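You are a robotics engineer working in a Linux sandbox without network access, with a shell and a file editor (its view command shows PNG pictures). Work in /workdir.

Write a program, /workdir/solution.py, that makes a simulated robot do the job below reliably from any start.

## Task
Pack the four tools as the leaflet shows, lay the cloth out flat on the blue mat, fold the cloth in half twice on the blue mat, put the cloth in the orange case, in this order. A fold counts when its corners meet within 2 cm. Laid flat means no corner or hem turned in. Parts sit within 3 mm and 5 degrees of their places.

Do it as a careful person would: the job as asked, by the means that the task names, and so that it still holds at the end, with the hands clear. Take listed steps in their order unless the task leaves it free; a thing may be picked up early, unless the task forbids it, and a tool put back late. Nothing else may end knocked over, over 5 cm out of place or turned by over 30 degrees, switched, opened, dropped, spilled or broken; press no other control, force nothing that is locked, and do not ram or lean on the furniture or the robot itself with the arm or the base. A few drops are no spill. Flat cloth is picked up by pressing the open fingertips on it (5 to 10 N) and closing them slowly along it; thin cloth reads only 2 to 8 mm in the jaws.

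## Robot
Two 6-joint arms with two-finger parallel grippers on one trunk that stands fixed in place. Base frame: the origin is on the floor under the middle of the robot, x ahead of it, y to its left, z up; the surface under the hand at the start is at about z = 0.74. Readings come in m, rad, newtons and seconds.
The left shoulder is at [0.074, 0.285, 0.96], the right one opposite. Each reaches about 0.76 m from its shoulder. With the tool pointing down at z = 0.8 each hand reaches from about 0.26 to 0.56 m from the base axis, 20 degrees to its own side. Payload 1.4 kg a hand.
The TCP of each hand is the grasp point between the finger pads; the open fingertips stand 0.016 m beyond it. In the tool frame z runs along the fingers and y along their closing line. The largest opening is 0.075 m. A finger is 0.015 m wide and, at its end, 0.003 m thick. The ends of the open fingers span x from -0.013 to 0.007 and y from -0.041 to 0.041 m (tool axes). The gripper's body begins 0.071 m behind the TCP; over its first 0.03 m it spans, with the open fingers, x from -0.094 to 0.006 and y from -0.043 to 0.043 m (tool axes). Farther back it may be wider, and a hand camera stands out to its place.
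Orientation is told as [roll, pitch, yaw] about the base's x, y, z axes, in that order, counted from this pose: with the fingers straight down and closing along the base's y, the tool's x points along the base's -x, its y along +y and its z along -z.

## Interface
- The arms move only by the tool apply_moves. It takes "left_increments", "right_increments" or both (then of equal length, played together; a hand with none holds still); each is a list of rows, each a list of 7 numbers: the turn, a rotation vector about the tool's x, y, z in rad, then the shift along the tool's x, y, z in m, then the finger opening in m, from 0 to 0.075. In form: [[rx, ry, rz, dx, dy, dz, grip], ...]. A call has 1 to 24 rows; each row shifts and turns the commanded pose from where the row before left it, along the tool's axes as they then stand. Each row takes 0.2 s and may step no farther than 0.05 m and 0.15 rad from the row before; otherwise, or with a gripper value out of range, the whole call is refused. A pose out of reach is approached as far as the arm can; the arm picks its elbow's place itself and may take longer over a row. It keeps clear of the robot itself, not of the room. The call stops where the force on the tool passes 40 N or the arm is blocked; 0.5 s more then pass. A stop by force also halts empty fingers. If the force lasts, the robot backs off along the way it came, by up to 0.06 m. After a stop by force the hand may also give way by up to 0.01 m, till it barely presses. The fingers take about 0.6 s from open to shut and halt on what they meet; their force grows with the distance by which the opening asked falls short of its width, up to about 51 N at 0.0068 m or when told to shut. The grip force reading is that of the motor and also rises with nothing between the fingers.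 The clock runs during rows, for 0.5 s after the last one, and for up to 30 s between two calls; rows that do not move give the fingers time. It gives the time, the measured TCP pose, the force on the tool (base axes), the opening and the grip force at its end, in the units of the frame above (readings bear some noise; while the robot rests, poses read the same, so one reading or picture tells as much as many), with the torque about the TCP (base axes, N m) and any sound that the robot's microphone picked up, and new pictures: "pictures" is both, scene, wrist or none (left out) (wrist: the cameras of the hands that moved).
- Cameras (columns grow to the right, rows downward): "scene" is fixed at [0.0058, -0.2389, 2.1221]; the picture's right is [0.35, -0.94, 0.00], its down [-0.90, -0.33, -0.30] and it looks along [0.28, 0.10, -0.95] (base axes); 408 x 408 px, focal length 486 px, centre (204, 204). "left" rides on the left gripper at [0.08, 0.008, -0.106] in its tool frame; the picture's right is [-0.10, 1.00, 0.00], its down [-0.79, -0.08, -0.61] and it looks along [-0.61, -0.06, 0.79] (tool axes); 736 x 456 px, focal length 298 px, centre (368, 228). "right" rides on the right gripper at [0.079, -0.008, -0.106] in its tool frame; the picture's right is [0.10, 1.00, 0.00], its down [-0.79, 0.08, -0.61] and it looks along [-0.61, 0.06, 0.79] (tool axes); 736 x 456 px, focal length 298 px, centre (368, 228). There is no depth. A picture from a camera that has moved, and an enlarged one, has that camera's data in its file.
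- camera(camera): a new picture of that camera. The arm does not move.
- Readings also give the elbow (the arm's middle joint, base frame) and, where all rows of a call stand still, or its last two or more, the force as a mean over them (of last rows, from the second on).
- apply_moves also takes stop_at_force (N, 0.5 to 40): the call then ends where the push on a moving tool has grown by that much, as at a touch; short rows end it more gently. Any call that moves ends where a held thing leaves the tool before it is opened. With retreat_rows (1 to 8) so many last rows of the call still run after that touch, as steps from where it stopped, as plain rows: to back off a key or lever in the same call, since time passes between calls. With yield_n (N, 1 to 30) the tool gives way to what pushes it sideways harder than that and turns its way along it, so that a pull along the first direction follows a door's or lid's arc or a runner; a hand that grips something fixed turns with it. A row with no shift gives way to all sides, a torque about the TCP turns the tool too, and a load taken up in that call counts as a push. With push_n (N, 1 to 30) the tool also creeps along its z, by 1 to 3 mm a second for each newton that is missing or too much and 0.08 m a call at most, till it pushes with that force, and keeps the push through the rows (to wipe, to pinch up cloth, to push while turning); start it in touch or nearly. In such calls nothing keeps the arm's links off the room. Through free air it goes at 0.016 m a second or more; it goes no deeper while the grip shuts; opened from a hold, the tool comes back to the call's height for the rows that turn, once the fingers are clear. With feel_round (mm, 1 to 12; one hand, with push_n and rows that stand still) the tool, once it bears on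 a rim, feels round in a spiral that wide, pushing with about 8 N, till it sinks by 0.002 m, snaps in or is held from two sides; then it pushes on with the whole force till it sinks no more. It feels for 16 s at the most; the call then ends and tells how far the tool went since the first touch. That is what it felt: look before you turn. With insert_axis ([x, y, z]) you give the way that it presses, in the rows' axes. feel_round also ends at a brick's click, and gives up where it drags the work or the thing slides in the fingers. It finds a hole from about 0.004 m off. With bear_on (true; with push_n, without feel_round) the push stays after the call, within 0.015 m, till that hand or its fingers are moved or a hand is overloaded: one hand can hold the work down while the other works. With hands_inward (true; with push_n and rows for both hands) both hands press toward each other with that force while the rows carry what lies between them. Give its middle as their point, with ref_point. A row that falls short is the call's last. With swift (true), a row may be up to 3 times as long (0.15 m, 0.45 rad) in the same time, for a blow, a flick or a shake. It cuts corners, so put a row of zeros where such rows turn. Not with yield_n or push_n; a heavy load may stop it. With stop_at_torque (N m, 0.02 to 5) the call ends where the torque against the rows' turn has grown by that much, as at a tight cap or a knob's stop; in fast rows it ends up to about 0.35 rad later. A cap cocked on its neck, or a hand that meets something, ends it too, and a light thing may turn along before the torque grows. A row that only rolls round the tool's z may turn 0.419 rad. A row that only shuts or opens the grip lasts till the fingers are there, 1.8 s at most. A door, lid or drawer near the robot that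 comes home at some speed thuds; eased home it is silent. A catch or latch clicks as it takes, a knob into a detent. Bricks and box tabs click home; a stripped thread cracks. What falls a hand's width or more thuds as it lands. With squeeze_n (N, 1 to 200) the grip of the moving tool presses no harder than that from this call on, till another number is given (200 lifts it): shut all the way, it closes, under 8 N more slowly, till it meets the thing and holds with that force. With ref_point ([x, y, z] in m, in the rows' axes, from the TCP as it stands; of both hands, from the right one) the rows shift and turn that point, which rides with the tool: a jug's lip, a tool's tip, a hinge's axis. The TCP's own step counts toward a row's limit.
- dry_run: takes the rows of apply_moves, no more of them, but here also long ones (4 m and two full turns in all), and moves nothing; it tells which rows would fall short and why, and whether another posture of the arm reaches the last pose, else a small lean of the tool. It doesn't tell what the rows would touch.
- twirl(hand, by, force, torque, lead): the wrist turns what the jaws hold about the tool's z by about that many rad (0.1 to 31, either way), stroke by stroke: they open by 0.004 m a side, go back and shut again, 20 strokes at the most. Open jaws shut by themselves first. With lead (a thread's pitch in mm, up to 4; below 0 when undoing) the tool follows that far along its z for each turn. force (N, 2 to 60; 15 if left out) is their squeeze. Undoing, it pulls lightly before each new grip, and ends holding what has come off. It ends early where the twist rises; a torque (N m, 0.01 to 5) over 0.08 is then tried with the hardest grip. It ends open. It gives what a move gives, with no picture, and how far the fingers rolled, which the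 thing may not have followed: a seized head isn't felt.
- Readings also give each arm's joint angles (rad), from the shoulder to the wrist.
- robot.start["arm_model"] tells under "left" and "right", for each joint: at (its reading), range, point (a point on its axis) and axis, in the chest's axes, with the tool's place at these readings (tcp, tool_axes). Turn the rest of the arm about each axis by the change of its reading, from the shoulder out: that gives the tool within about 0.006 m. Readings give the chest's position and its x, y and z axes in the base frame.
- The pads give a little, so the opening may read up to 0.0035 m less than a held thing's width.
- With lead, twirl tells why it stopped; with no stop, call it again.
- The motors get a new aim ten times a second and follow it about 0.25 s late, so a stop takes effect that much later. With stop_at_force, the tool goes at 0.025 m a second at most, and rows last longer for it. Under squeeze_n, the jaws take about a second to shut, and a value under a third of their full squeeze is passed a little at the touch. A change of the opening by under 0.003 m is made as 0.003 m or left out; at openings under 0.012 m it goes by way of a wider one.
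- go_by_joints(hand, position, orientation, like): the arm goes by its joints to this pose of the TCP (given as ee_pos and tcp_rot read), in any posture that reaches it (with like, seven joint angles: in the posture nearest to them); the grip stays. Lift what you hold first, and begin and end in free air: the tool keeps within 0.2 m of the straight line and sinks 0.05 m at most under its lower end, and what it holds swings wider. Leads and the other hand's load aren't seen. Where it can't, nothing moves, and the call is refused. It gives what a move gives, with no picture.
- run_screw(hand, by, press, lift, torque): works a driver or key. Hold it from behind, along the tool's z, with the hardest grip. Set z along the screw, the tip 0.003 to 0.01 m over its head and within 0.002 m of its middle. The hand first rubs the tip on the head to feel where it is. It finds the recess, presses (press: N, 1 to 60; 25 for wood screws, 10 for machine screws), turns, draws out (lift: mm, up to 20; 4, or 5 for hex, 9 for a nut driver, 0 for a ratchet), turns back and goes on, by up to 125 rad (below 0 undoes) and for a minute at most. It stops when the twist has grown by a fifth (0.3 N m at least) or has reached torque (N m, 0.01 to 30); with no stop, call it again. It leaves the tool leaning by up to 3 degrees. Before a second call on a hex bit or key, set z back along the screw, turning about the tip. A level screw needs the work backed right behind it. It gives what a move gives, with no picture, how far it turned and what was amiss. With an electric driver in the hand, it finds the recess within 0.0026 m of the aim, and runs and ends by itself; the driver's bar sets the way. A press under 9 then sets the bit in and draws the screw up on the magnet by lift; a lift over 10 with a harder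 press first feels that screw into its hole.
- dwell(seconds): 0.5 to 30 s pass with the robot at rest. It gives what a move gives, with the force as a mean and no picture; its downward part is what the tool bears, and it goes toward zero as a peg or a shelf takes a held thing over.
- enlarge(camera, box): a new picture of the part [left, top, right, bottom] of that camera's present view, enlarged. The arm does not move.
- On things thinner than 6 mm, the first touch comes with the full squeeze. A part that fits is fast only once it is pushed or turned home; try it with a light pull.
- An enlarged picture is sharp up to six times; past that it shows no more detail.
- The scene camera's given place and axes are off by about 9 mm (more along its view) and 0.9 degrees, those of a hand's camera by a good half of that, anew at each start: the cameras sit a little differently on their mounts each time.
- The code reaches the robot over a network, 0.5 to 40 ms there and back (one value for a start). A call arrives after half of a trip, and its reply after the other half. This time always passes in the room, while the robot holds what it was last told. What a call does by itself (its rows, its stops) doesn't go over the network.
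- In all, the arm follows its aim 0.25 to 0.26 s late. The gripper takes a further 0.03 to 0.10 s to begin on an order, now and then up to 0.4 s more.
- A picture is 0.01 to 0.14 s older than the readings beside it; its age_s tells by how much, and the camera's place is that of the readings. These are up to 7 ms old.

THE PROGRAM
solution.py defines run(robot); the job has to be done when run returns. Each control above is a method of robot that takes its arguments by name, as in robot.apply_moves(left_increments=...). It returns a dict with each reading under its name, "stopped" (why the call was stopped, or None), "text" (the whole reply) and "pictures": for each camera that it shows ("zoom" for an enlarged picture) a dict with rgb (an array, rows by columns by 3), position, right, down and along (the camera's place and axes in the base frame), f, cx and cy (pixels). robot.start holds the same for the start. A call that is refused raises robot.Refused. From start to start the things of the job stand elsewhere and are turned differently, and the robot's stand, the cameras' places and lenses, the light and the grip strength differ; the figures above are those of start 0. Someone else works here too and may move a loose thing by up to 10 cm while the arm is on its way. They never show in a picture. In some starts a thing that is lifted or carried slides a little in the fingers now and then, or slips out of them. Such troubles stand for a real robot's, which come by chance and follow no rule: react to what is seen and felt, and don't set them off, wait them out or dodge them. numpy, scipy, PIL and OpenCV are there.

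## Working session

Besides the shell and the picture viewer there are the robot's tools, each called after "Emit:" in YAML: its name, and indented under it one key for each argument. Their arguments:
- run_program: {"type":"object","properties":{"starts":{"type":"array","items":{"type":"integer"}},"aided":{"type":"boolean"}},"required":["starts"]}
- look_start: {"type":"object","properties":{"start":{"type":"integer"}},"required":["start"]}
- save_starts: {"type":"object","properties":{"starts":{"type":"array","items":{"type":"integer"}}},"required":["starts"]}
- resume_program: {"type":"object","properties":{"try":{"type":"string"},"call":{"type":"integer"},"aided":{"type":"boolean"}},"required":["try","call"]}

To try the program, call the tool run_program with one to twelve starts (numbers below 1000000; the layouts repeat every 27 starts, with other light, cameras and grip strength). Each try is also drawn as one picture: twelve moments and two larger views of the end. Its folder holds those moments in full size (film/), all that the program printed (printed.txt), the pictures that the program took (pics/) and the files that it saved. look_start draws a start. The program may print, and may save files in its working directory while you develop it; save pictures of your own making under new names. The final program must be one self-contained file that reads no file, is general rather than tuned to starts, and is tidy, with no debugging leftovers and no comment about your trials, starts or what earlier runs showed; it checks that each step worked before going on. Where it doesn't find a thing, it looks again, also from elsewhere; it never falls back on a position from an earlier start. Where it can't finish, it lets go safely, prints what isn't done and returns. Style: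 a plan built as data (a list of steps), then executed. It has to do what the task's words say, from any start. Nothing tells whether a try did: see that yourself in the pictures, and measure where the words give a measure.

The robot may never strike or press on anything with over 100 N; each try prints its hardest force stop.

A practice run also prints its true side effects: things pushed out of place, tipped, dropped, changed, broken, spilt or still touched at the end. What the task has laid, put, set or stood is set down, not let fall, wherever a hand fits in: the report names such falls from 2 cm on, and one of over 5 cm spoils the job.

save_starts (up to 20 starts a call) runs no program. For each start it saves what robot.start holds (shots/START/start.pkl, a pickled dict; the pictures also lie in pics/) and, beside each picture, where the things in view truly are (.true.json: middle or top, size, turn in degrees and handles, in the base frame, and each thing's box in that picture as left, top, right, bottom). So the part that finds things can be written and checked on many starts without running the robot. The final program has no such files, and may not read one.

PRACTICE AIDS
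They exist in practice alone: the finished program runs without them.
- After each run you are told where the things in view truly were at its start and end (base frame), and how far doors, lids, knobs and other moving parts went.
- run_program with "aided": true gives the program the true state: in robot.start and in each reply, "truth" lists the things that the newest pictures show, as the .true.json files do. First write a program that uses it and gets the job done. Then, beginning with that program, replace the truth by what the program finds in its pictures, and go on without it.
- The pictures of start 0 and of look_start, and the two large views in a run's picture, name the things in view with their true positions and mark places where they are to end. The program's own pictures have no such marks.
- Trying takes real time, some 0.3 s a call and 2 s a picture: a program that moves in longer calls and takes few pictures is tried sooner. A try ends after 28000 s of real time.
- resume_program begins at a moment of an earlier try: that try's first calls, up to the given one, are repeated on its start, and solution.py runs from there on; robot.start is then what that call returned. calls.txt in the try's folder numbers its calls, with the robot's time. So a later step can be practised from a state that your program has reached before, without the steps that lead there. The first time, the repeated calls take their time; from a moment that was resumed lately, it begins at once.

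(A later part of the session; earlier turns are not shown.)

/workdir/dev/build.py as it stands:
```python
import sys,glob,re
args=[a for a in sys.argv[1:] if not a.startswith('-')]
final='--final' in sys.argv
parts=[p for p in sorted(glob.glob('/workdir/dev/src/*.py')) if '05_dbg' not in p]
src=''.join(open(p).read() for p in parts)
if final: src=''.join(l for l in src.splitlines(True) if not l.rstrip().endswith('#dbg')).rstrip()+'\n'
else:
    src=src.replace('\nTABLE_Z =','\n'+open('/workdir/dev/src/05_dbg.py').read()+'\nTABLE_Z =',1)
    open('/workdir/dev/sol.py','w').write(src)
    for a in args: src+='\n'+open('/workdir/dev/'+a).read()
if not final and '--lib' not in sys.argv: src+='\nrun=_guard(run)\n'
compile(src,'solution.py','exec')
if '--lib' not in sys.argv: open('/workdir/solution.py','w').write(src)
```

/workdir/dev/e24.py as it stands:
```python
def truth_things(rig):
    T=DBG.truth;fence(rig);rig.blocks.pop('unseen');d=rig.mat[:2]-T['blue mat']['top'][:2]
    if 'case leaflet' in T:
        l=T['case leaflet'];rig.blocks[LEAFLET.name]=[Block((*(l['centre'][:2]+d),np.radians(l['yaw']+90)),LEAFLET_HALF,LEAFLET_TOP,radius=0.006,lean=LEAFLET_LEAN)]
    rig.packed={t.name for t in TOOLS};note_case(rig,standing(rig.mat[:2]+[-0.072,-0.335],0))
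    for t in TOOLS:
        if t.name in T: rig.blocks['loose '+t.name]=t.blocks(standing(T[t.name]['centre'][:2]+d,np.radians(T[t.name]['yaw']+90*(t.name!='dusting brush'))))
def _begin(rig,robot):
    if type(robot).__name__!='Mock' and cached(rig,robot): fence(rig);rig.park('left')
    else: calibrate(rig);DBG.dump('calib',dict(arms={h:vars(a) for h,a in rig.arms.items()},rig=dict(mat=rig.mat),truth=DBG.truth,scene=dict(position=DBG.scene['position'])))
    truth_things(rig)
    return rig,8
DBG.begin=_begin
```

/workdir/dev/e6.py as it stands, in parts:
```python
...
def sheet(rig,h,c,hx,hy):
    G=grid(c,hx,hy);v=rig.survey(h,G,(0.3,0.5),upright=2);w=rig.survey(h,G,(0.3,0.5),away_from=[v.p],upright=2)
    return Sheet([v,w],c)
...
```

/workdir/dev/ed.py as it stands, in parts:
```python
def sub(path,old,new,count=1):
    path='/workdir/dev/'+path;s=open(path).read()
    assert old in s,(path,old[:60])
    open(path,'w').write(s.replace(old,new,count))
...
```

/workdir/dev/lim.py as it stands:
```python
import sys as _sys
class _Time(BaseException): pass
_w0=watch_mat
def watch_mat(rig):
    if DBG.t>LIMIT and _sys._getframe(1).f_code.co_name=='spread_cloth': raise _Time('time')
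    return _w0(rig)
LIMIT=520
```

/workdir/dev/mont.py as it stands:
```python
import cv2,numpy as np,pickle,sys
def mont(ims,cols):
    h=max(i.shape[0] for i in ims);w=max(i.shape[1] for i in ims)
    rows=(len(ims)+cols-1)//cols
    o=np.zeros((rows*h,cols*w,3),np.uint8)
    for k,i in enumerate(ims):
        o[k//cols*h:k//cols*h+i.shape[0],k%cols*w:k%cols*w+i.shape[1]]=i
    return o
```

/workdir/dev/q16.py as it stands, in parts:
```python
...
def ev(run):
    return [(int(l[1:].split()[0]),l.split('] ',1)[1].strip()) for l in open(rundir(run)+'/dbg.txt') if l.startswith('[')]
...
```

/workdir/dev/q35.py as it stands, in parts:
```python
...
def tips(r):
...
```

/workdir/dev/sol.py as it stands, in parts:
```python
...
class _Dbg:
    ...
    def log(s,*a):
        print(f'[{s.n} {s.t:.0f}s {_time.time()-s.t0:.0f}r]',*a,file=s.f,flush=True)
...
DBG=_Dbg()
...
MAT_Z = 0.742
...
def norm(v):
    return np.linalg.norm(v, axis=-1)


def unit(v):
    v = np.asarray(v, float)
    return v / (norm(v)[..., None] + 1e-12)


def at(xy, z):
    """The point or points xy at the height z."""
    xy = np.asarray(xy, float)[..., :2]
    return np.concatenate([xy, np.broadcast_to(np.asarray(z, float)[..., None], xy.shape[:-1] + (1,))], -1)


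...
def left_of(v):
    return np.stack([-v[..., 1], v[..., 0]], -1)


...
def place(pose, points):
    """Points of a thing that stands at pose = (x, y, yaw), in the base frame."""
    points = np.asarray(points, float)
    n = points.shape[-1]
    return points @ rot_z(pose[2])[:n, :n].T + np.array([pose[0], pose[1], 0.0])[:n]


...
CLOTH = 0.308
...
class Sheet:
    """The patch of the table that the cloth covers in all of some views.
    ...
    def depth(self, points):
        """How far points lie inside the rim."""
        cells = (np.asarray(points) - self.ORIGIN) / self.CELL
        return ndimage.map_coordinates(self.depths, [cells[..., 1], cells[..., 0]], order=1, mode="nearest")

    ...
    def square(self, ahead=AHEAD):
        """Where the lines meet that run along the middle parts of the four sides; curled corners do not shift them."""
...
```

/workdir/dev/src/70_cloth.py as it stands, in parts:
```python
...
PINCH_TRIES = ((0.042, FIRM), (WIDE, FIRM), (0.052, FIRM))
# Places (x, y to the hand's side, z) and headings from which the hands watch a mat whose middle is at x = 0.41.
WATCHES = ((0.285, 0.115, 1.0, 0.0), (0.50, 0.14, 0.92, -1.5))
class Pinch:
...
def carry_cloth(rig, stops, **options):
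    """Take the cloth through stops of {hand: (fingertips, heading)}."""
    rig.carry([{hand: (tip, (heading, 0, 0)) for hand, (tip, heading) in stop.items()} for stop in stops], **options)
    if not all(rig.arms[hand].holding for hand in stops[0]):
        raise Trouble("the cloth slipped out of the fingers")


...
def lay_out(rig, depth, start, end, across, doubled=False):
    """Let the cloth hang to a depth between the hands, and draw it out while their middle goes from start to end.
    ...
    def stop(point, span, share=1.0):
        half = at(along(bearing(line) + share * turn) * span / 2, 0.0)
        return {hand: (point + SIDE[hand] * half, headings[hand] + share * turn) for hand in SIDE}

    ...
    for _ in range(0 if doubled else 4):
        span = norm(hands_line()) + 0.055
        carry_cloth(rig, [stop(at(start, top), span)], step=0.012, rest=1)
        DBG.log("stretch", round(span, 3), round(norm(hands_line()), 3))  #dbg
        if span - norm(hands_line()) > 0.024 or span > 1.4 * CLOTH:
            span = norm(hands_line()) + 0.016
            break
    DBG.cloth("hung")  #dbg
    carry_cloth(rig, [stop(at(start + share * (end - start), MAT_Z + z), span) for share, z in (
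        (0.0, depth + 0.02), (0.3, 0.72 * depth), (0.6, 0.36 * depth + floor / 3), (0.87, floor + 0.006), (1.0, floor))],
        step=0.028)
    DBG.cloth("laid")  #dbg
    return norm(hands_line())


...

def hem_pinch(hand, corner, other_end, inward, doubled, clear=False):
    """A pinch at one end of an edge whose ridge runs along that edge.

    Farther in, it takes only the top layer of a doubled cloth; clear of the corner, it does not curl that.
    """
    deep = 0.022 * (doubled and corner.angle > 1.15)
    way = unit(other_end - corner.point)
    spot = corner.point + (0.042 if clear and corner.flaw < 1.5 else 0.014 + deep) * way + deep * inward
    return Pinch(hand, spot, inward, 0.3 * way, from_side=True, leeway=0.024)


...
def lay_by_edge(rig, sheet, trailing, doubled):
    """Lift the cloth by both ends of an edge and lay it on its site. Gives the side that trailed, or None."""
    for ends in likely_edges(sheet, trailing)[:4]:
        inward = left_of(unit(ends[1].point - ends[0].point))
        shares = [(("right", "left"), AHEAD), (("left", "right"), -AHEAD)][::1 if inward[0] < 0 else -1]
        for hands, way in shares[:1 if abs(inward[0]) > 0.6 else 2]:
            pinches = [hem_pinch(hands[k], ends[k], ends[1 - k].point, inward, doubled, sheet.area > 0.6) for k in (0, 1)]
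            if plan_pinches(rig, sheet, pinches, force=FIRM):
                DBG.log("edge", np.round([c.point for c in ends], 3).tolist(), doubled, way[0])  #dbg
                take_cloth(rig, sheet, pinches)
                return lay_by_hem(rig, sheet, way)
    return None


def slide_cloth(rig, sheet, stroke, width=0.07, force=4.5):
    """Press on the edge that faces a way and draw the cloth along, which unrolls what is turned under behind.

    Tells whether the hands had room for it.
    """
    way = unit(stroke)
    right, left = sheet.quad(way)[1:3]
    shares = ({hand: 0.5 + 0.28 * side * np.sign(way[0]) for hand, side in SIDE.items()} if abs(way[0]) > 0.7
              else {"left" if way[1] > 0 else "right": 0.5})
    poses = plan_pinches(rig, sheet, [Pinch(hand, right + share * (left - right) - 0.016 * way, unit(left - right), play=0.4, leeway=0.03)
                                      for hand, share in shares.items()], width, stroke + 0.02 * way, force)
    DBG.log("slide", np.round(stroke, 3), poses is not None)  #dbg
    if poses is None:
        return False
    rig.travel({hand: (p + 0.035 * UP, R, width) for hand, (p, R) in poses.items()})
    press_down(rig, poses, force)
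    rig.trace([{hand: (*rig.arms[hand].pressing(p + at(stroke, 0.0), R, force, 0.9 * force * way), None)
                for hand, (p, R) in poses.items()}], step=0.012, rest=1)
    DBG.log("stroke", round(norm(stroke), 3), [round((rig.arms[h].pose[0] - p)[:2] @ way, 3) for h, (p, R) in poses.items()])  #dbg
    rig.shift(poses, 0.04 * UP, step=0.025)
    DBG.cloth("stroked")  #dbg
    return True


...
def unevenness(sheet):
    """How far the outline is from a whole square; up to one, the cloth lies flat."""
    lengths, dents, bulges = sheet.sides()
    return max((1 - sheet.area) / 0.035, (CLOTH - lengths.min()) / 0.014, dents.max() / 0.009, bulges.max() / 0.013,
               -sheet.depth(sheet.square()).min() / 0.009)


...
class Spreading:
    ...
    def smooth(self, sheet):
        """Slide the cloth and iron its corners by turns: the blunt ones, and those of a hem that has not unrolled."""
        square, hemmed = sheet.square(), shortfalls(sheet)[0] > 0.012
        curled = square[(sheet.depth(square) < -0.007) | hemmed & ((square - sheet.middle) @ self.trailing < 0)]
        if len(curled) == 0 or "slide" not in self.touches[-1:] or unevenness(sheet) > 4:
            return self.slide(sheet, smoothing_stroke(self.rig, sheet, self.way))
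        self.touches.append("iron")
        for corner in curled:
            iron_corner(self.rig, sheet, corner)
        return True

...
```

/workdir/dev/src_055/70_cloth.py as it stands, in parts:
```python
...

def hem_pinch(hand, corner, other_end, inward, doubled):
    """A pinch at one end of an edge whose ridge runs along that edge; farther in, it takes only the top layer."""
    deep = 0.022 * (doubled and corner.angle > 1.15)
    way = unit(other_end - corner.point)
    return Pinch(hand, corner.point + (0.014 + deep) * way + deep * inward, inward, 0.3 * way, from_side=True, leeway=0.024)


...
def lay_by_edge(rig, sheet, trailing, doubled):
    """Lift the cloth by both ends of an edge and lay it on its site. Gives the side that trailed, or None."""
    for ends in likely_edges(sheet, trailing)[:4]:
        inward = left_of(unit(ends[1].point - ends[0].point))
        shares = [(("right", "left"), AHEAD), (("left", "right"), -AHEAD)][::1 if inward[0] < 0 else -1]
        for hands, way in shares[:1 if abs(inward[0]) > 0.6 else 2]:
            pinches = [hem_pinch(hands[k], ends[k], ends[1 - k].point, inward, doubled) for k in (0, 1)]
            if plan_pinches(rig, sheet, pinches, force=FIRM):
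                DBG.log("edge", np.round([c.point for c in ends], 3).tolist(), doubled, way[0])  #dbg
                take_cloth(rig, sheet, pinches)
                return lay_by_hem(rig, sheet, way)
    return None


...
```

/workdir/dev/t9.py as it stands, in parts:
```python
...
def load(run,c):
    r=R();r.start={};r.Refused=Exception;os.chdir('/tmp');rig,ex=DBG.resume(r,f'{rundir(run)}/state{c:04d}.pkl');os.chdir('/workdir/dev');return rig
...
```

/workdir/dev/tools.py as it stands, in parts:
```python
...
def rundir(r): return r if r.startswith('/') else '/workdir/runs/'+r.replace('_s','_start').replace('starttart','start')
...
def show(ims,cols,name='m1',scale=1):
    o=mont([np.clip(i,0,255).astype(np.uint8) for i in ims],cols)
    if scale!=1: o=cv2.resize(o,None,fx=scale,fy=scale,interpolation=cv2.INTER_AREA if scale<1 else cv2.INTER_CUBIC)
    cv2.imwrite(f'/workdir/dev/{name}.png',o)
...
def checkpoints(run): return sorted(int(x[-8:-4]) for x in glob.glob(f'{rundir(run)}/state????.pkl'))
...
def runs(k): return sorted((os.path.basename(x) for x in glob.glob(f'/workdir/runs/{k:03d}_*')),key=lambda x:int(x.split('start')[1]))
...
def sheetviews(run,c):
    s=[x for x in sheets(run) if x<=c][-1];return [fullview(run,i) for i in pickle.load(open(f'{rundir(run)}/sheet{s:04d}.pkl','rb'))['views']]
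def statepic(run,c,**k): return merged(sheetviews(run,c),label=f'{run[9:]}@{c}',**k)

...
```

```bash
cd /workdir/dev; cat tools.py | cut -c1-220; cat q23.py | cut -c1-200; cat q31.py | cut -c1-220
```

```text
import glob,pickle,json,os,re,sys
from sol import *
from mont import mont
np.set_printoptions(precision=3,suppress=True,linewidth=160)
def rundir(r): return r if r.startswith('/') else '/workdir/runs/'+r.replace('_s','_start').replace('starttart','start')
def picfile(run,n):
    ns=viewnums(run);f=sorted(glob.glob(f'{rundir(run)}/pics/*.png'),key=lambda x:int(os.path.basename(x).split('_')[0]));return f[len(f)-len(ns)+ns.index(n)]
def viewnums(run): return sorted(int(x[-8:-4]) for x in glob.glob(f'{rundir(run)}/v????.pkl'))
def raw(run,n): return cv2.imread(picfile(run,n))
def getview(run,n):
    d=pickle.load(open(f'{rundir(run)}/v{n:04d}.pkl','rb'));f=picfile(run,n);j=json.load(open(f[:-4]+'.json'));j['rgb']=cv2.imread(f)[:,:,::-1]
    v=View(j,d['gain']);v.p,v.R=d['p'],d['R'];v.d=d;v.n=n
    return v
def show(ims,cols,name='m1',scale=1):
    o=mont([np.clip(i,0,255).astype(np.uint8) for i in ims],cols)
    if scale!=1: o=cv2.resize(o,None,fx=scale,fy=scale,interpolation=cv2.INTER_AREA if scale<1 else cv2.INTER_CUBIC)
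    cv2.imwrite(f'/workdir/dev/{name}.png',o)
def ortho(v,x0,x1,y0,y1,z,res):
    X,Y=np.meshgrid(np.arange(x1,x0,-res),np.arange(y1,y0,-res),indexing='ij')
    return v.sample(v.rgb,v.pixels(at(np.dstack([X,Y]),z)))[...,::-1].copy()
def fit(im,w=736,h=456):
    s=min(w/im.shape[1],h/im.shape[0]);im=cv2.resize(im,None,fx=s,fy=s,interpolation=cv2.INTER_AREA if s<1 else cv2.INTER_CUBIC)
    return cv2.copyMakeBorder(im,0,max(0,h-im.shape[0]),0,max(0,w-im.shape[1]),0)[:h,:w]
def checkpoints(run): return sorted(int(x[-8:-4]) for x in glob.glob(f'{rundir(run)}/state????.pkl'))
def topview(run,n,c=None,half=0.26,res=0.0013,z=0.745):
    v=getview(run,n);t=v.d['truth'].get('cloth');c=v.d['mat'] if c is None else c
    im=np.ascontiguousarray(ortho(v,c[0]-half,c[0]+half,c[1]-half,c[1]+half,z,res))
    if t:
        for k,p in enumerate(t['own_corners']): u=(int((c[1]+half-p[1])/res),int((c[0]+half-p[0])/res));cv2.circle(im,u,2,(0,0,255),-1);cv2.putText(im,str(k),u,0,0.5,(0,0,255),1)
    cv2.putText(im,f'{run[-7:]} {n}',(2,14),0,0.5,(255,255,255),1);return im
def log(run,pat='.',skip='register|travel|viewp|settle',w=190):
    for l in open(rundir(run)+'/dbg.txt').read().splitlines():
        if re.search(pat,l) and not re.search(skip,l):
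            l=re.sub(r'\[(\d+) \d+s \d+r\]',r'\1',l).replace(', ',' ').replace("'",'').replace('stopped in row','').replace('; the commanded pose is now the measured one','');l=re.sub(r' +',' ',l);l=re.sub(r'(?<!\d)0\.',
DBG.dump=lambda *a:None
DBG.log=lambda *a:None
def fullview(run,n):
    v=getview(run,n);d=v.d;h=d['hand'];sol=[]
    for k,((p,R),o) in d['poses'].items():
        sol+=[s@R.T+p for s in finger_solids(o)+HAND_BODY+HAND_CAMERA*(k!=h)]
    v.blocked=grown(v.shadow(sol+[PLATFORM]),v.f/45);return v
def drawsheet(run,S,n,c=None,half=0.26,res=0.0019,corners=True):
    c=S.middle if c is None else c;im=topview(run,n,c,half,res)
    px=lambda p:np.round(np.c_[(c[1]+half-np.atleast_2d(p)[:,1])/res,(c[0]+half-np.atleast_2d(p)[:,0])/res]).astype(np.int32)
    cv2.polylines(im,[px(S.rim)],True,(0,0,0),1)
    for u in px(S.hidden) if len(S.hidden) else []: cv2.circle(im,tuple(u),1,(255,0,255))
    for k in S.corners() if corners else []:
        u=px(k.point)[0];good=k.flaw<1;cv2.circle(im,tuple(u),4,(0,255,0) if good else (255,255,255),1)
        if k.flaw<2: cv2.putText(im,f'{k.flaw:.1f}',tuple(u+[4,12]),0,0.4,(255,255,255),1)
        if good:
            for s in k.stretches: cv2.line(im,tuple(u),tuple(px(s[-1])[0]),(0,255,0),1)
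    return im
def sheets(run): return sorted(int(x[-8:-4]) for x in glob.glob(f'{rundir(run)}/sheet????.pkl'))
def sheetpic(run,n,half=0.26,res=0.0019,k=-1):
    d=pickle.load(open(f'{rundir(run)}/sheet{n:04d}.pkl','rb'));V=[fullview(run,i) for i in d['views']]
    return drawsheet(run,Sheet(V),d['views'][k],half=half,res=res)
def finalsheets(run):
    S=sheets(run);C=checkpoints(run);return [S[0] if len(S)<2 or S[1]-S[0]>6 else S[1]]+[max(s for s in S if s<c) for c in C]
def seqpics(run,n=8,half=0.26,res=0.0024):
    ims=[]
    for s in finalsheets(run)[:n]:
        try: ims.append(sheetpic(run,s,half,res))
        except Exception as e: print(run,s,e)
    return ims+[ims[0]*0]*(n-len(ims))
def brief(run):
    o=[]
    for l in open(rundir(run)+'/dbg.txt'):
        if not l.startswith('['): continue
        n=l[1:].split()[0];l=l.split('] ',1)[-1].strip()
        if l.startswith('PINCH'): o.append('P'+''.join(m[0]+('+' if float(m[1])>0.0006 else '-') for m in re.findall(r"'(l|r)\w+': \(([\d.]+)",l)))
        elif l.startswith('hem'): o.append(l[4:])
        elif l.startswith('span'): o.append(l[:9])
        elif l.startswith('TROUB'): o.append(l[8:].split('[')[0])
        elif l.startswith('checkp'): o.append(f'|{n}|')
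        elif l.startswith('!!'): o.append('!'+('slip' if 'left the tool' in l else 'arm' if 'other arm' in l else 'far' if 'out of reach' in l else l[3:60]))
    print(run[-7:],' '.join(o))
def brief(run):
    o=[]
    for l in open(rundir(run)+'/dbg.txt'):
        if not l.startswith('['): continue
        n=l[1:].split()[0];l=l.split('] ',1)[-1].strip()
        if l.startswith('PINCH'): o.append('P'+''.join(m[0]+('+' if float(m[1])>0.0006 else '-') for m in re.findall(r"'(l|r)\w+': \(([\d.]+)",l)))
        elif l.startswith('edge ['): o.append('E'+('+' if l.endswith(' 1.0') else '-'))
        elif l.startswith('apex'): o.append('apex'+l.split()[1][1:])
        elif l.startswith('cloth rel'): o.append('r'+l.split()[-2][1:])
        elif l.startswith('cloth stro'): o.append('s'+l.split()[-2][1:])
        elif l.startswith('TROUB'): o.append(l[8:].split('[')[0].replace('the ',''))
        elif l.startswith('checkp'): o.append(f'|{n}|')
        elif l.startswith('FLAT'): o.append('FLAT')
        elif l.startswith('!!'): o.append('!'+('slip' if 'left the tool' in l else 'arm' if 'other arm' in l else 'far' if 'out of reach' in l else l[3:60]))
    print(run[-7:],' '.join(o))
def runs(k): return sorted((os.path.basename(x) for x in glob.glob(f'/workdir/runs/{k:03d}_*')),key=lambda x:int(x.split('start')[1]))
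def seg(r,a,b,w=200,skip='register|viewp|settle|travel'):
    print('---',r)
    for l in open(rundir(r)+'/dbg.txt').read().splitlines():
        m=re.match(r'\[(\d+) \d+s \d+r\] (.*)',l)
        if m and a<=int(m[1])<=b and not re.match(skip,m[2]):
            print(m[1],re.sub(r'(?<!\d)0\.','.',re.sub(' +',' ',m[2].replace(', ',' ').replace("'",'')))[:w])

def around(r,k=6,after=1,maxn=2,first=0,pat='TROUBLE',skip='register|viewp|travel'):
    L=[l for l in open(rundir(r)+'/dbg.txt').read().splitlines() if l.startswith('[') and not re.search(skip,l)]
    I=[i for i,l in enumerate(L) if re.search(pat,l)][first:first+maxn];print('---',r);last=-1
    for i in I:
        for j in range(max(i-k,last+1),min(i+after,len(L))): print(re.sub(r'(?<!\d)0\.','.',re.sub(' +',' ',re.sub(r'\[(\d+) \d+s \d+r\]',r'\1',L[j]).replace(', ',' ').replace("'",'')))[:170]);last=j

def merged(V,c=None,half=0.22,res=0.0012,label='',z=0.745,rim=None):
    c=V[-1].d['mat'] if c is None else c
    X,Y=np.meshgrid(np.arange(c[0]+half,c[0]-half,-res),np.arange(c[1]+half,c[1]-half,-res),indexing='ij');G=at(np.dstack([X,Y]),z);im=np.zeros(X.shape+(3,));best=np.zeros(X.shape)
    for v in V:
        u=v.pixels(G);w=v.free(u)/norm(G-v.p);m=w>best;im[m]=v.sample(v.rgb,u)[m][:,::-1];best=np.maximum(best,w)
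    im=np.ascontiguousarray(np.clip(im*200/max(np.percentile(im[...,2],90),60),0,255).astype(np.uint8));t=V[-1].d['truth'].get('cloth')
    px=lambda p:(int((c[1]+half-p[1])/res),int((c[0]+half-p[0])/res))
    for k,p in enumerate(t['own_corners'] if t else []): cv2.circle(im,px(p),3,(0,0,255),-1)
    if rim is not None: cv2.polylines(im,[np.array([px(p) for p in rim],np.int32)],True,(0,0,0),1)
    cv2.putText(im,label+(' %.2f'%t['lies_open'] if t else ''),(2,14),0,0.5,(255,255,255),1);return im
def sheetviews(run,c):
    s=[x for x in sheets(run) if x<=c][-1];return [fullview(run,i) for i in pickle.load(open(f'{rundir(run)}/sheet{s:04d}.pkl','rb'))['views']]
def statepic(run,c,**k): return merged(sheetviews(run,c),label=f'{run[9:]}@{c}',**k)

def crop(v,P,half=0.05,size=200,label=''):
    u=v.pixels(P);h=half*v.f/norm(v.p-P);im=cv2.getRectSubPix(v.rgb,(int(2*h),int(2*h)),tuple(map(float,u)))[...,::-1]
    im=cv2.resize(im*200/np.percentile(im[...,2],90),(size,size),interpolation=cv2.INTER_CUBIC);im=np.ascontiguousarray(np.clip(im,0,255).astype(np.uint8))
    cv2.putText(im,label,(2,14),0,0.5,(255,255,255));return im
def seeing(V,P,r=0.025):
    return [v for v in sorted(V,key=lambda v:norm(v.p-P)) if v.free(v.pixels(P+box((-r,r),(-r,r),(0,)))).all()]
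from q16 import *
ims=[]
for r in runs(int(sys.argv[1])):
    E=ev(r);C=checkpoints(r);row=[]
    for tag in ('FLAT','cloth once','cloth twice'):
        n=next((int(n) for n,l in E if l.startswith(tag)),None)
        if n is None: continue
        c=min(C,key=lambda c:abs(c-n-0.5))
        V=sheetviews(r,c);t=V[-1].d['truth']['cloth']
        S=Sheet(V);h=0.21 if tag!='cloth twice' else 0.13
        row.append(merged(V,c=S.middle,half=h,res=h/160,label=f'{r[-3:]} {tag[-5:]}')[:320,:320])
    if len(row)==3: ims+=row
show(ims,6)
from q16 import *
from tools import *
import pickle,sol as S,warnings;warnings.simplefilter("ignore")
def sheet_at(r,n):
    d=pickle.load(open(f'{rundir(r)}/sheet{n:04d}.pkl','rb'));s=S.Sheet.__new__(S.Sheet);s.rim=d['rim'];return s
def story(r):
    E=ev(r);o=[];sh=sheets(r)
    for n,l in E:
        if l.startswith('cloth once'): break
        if l.startswith(('cloth released','cloth stroked','cloth ironed')): C=cornersof(l);op=float(l.split()[-2])
        if l.startswith('FLAT'): o.append(' FLAT')
        if l.startswith('TROUBLE'): o.append(' !'+l[8:30])
        if l.startswith('edge'): o.append('\n LAY')
        if l.startswith('apex'): o.append(' OPEN')
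        if l.startswith('slide'): o.append(' | s'+'%+d%s'%max(((round(float(x)*1000),a) for x,a in zip(l.split(']')[0][7:].split(),'xy')),key=lambda t:abs(t[0])))
        if l.startswith('iron'): o.append((' | IRON' if o[-1][:2]==' a' else '')+' '+l.split()[-2][0]+l.split()[-1][0])
        if l.startswith('checkpoint') and 'spreading' in l and o:
            s=sheet_at(r,max(k for k in sh if k<=n));a=cv2.contourArea((s.rim*1000).astype(np.float32))/308**2
            try:
                q=s.square();L=S.norm(np.roll(q,-1,0)-q);b=[S.norm(s.rim-c).min() for c in q]
                o.append(' a%d'%(a*100)+(' %d/%d b%s'%(308-L[::2].mean()*1000,308-L[1::2].mean()*1000,','.join('%d'%(x*1000) for x in b)) if a>0.8 else ''))
            except Exception as e: o.append(' a%d'%(a*100))
    print(r[:3],r[-3:],''.join(o))
if __name__=='__main__':
  for k in sys.argv[1:]:
    for r in (runs(int(k)) if k.isdigit() else [k]): story(r)
```

```bash
cd /workdir/dev; python - <<'E'
from tools import *
ims=[]
for r,cs in (('056_start120',(184,)),('056_start121',(225,)),('056_start125',None),('056_start133',None)):
    C=checkpoints(r)
    if cs is None:
        cs=(C[8],) if '125' in r else (C[6],)
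    i=C.index(cs[0])
    for c in C[i:i+3]: ims.append(statepic(r,c,half=0.23,res=0.0018))
show(ims,6)
E
```

```text
(no output)
```

View /workdir/dev/m1.png

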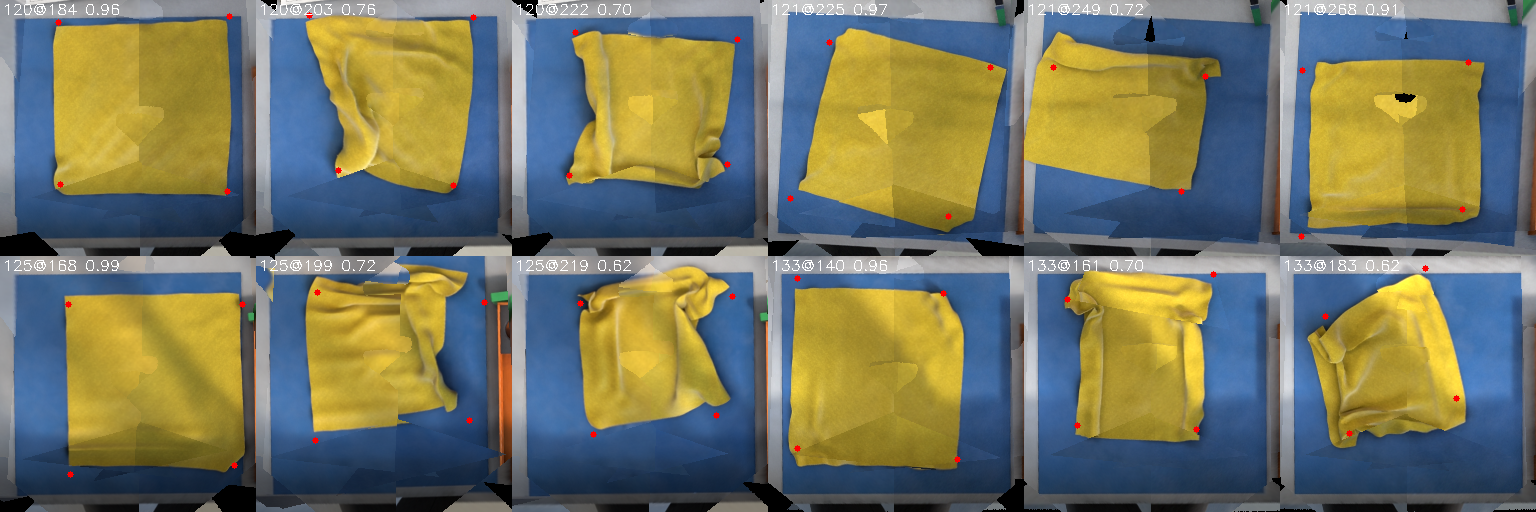

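```bash
cd /workdir/dev; cat > q36.py <<'E'
from q31 import *
out=[]
for k in sys.argv[1:]:
  for r in runs(int(k)):
    E=ev(r)
    for n,l in E:
        if l.startswith('cloth once'): break
        if l.startswith('checkpoint') and 'spreading' in l:
            st=pickle.load(open(f'{rundir(r)}/state{n:04d}.pkl','rb'));T=st['truth'];m=st['rig']['mat']
            if T['cloth']['lies_open']<0.94: continue
            C=np.array(T['cloth']['own_corners']);P=S.place((*m[:2],m[2]),C[:,:2]-T['blue mat']['top'][:2])
            V=sheetviews(r,n);sh=[Sheet(V,MAT_Z+z) for z in (0.002,0.008,0.014,0.02)];q=sh[0].square()
            for c in q:
                j=S.norm(P-c).argmin();u=unit(sh[0].middle-c)
                out.append((int(r[:3]),int(r[-3:]),n,j,(P[j]-c)@u*1000,S.norm(P[j]-c)*1000,C[j,2]*1000-743,*[-s.depth([c])[0]*1000 for s in sh],*[((s.rim-c)@u).min()*1000 for s in sh]))
np.save('tips.npy',out)
E
time python q36.py 49 56; python - <<'E'
import numpy as np
A=np.load('/workdir/dev/tips.npy');d,z=A[:,5],A[:,6]
groups={'flat d<8':(d<8)&(z<6),'flat 8-13':(d>=8)&(d<14)&(z<6),'low 14-20':(d>=14)&(d<20)&(z<6),'low>20':(d>=20)&(z<6),'raised d<8':(d<8)&(z>=6),'raised 8-13':(d>=8)&(d<14)&(z>=6),'raised 14-20':(d>=14)&(d<20)&(z>=6),'raised>20':(d>=20)&(z>=6)}
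for k,g in groups.items():
    f=lambda x:np.percentile(x,[5,25,50,75,95]).round().astype(int)
    print(f'{k:13}',g.sum(),f(A[g,7]),f(A[g,11]),'lev',f(A[g,11:15].min(1)),f(A[g,11:14].min(1)))
E
```

```text
flat d<8      226 [-2  1  3  4  7] [-1  1  3  4  7] lev [-1  1  3  4  7] [-1  1  3  4  7]
flat 8-13     40 [ 0  3  7 11 13] [-3  1  4 11 13] lev [-3  1  4 11 13] [-3  1  4 11 13]
low 14-20     14 [ 2  4  6 13 18] [ 0  2  6 12 19] lev [ 0  2  6 12 19] [ 0  2  6 12 19]
low>20        32 [ 7 15 17 20 36] [ 1 13 17 20 33] lev [ 1 13 16 20 31] [ 1 13 16 20 31]
raised d<8    45 [0 3 5 7 9] [0 2 5 6 9] lev [-1  2  4  6  9] [-1  2  4  6  9]
raised 8-13   18 [ 1  7  9 12 15] [-3  4  9 12 13] lev [-3  4  9 12 13] [-3  4  9 12 13]
raised 14-20  7 [ 7 13 15 16 17] [ 3 11 14 15 16] lev [ 2 11 14 15 15] [ 2 11 14 15 15]
raised>20     18 [14 15 18 21 24] [14 14 18 21 24] lev [13 14 18 21 24] [13 14 18 21 24]
real	2m5.191s
user	1m55.499s
sys	0m6.002s
```

```bash
cd /workdir/dev; cp -r src src_057; python - <<'E'
from ed import *
f='src/70_cloth.py'
sub(f,'''def hem_pinch(hand, corner, other_end, inward, doubled, clear=False):
    """A pinch at one end of an edge whose ridge runs along that edge.

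    Farther in, it takes only the top layer of a doubled cloth; clear of the corner, it does not curl that.
    """''','''def hem_pinch(hand, corner, other_end, inward, doubled):
    """A pinch at one end of an edge whose ridge runs along that edge; farther in, it takes a doubled cloth's top layer."""''')
sub(f,"(0.042 if clear and corner.flaw < 1.5 else 0.014 + deep) * way","(0.014 + deep) * way")
sub(f,"inward, doubled, sheet.area > 0.6) for k","inward, doubled) for k")
sub(f,'''    carry_cloth(rig, [stop(at(start + share * (end - start), MAT_Z + z), span) for share, z in (
        (0.0, depth + 0.02), (0.3, 0.72 * depth), (0.6, 0.36 * depth + floor / 3), (0.87, floor + 0.006), (1.0, floor))],
        step=0.028)''','''    carry_cloth(rig, [stop(at(start + share * (end - start), MAT_Z + floor + height * (depth + 0.007 - floor)), span)
                      for share, height in LAYING_ARC], step=0.028)''')
sub(f,'''# Places (x, y to''','''# Shares of the way and of the height by which a hanging cloth is laid; on so round an arc its lower edge trails.
LAYING_ARC = ((0.0, 1.03), (0.18, 0.93), (0.37, 0.8), (0.6, 0.57), (0.81, 0.26), (0.93, 0.05), (1.0, 0.0))
# Places (x, y to''')
sub(f,"0.5 + 0.28 * side","0.5 + 0.35 * side")
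sub(f,"sheet.depth(sheet.square()).min() / 0.009","sheet.depth(sheet.square()).min() / 0.0105")
sub(f,"(sheet.depth(square) < -0.007)","(sheet.depth(square) < -0.009)")
E
cat > e36.py <<'E'
_ARC=LAYING_ARC
_OLD=((0.0,1.1),(0.3,0.66),(0.6,0.32),(0.87,0.045),(1.0,0.0))
_FLATTER=((0.0,1.0),(0.25,0.9),(0.5,0.72),(0.72,0.45),(0.88,0.14),(1.0,0.0))
def lay_doubled(rig,site,way):
    global LAYING_ARC
    depth = CLOTH / 2 - 0.015
    end = site + (depth - CLOTH / 4) * way
    try:
        for name,arc,extra in (('R',_ARC,0.04),('O',_OLD,0.04),('F',_FLATTER,0.075),('R2',_ARC,0.04)):
            LAYING_ARC=arc;DBG.log('variant',name)
            lay_out(rig, depth, end - (depth + extra) * way, end, left_of(way), doubled=True)
    finally: LAYING_ARC=_ARC
E
sed -i 's/LIMIT=520/LIMIT=470/' lim.py; python build.py x0.py e24.py e36.py lim.py; cat mock.py | head -30; timeout 500 python mock.py 056_start110:151 2>&1 | tail -5
```

```text
"""Kinematic stand-in: perfect tracking, flat-shaded pictures. Only for catching slips in the code."""
import sys,os,pickle,glob,json,runpy,time,copy
import numpy as np,cv2
from scipy.spatial.transform import Rotation
import sol as S
def truths(n):
    T={}
    for f in glob.glob(f'/workdir/shots/{n}/pics/*.true.json'):
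        j=json.load(open(f));j=j if isinstance(j,list) else j.get('things',j)
        for x in j: T[x['name']]=x
    m=T['blue mat']['top']
    T.setdefault('case leaflet',dict(name='case leaflet',size=[0.42,0.193,0.265],centre=[m[0]+0.34,m[1],0.87],yaw=-90))
    T.setdefault('service case',dict(name='service case',size=[0,0,0.036],centre=[m[0]-0.035,m[1]-0.335,0.758],yaw=-90))
    return T
class Refused(Exception): pass
class Mock:
    Refused=Refused
    def __init__(s,n,aided=True):
        s.start=pickle.load(open(f'/workdir/shots/{n}/start.pkl','rb'));s.T=truths(n);s.t=0;s.aided=aided
        s.arm={h:S.Arm(h,s.start) for h in S.SIDE};s.cmd={h:s.arm[h].reading for h in S.SIDE};s.w={h:0.075 for h in S.SIDE};s.extra=None
        if aided: s.start['truth']=list(s.T.values())
    def pose(s,h):
        p,R=s.cmd[h];a=s.arm[h]
        if len(getattr(s,'held',{}))==2 and s.w['left']==s.w['right']==0:
            d=s.cmd[S.OTHER[h]][0]-p;p=p+S.unit(d)*max(S.norm(d)-0.29,0)/2
        q=S.inverse(h,p,R)
        q0=q;f=0
        for _ in range(12):
            tp,tR,pts,ax=a.true_pose(q);tip=tp+0.016*tR[:,2];low=tip[2]-0.006*abs(tR[2,0])
            if f==0 and low>=0.7418: break
EXC AssertionError([-0.0158773, -0.0281816, 0.0222807, 0.0514546, -0.065668, -0.0685735, 0.075]) [89, 2613, 2683, 1312, 1056, 1047, 777, 777, 759, 746, 35, 47]
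056_start110:151 sim 302 cpu 0
```

```bash
cd /workdir/dev; timeout 400 python mock.py 0 2>&1 | tail -5; grep -c "" /tmp/mock/dbg.txt; grep "TROUBLE\|variant" /tmp/mock/dbg.txt | cut -c1-150 | head
```

```text
Could not check the tools in the case: not in its pocket: screen spray, module puller, dusting brush, pocket torch.
Could not check the tools in the case: not in its pocket: screen spray, module puller, dusting brush, pocket torch.
Not done: check the tools in the case.
0 sim 309 cpu 53
263
[101 153s 18r] variant R
[103 161s 21r] variant O
[105 167s 23r] variant F
[107 174s 25r] variant R2
[139 215s 32r] variant R
[141 222s 34r] variant O
[143 229s 37r] variant F
[145 236s 39r] variant R2
[186 301s 52r] TROUBLE Trouble('not in its pocket: screen spray, module puller, dusting brush, pocket torch') ['check_tools:2582']
[192 309s 53r] TROUBLE Trouble('not in its pocket: screen spray, module puller, dusting brush, pocket torch') ['check_tools:2582']
```

```bash
cd /workdir/dev; echo "PLAN.pop()" >> e24.py; python build.py x0.py e24.py e36.py lim.py
```

```text
(no output)
```

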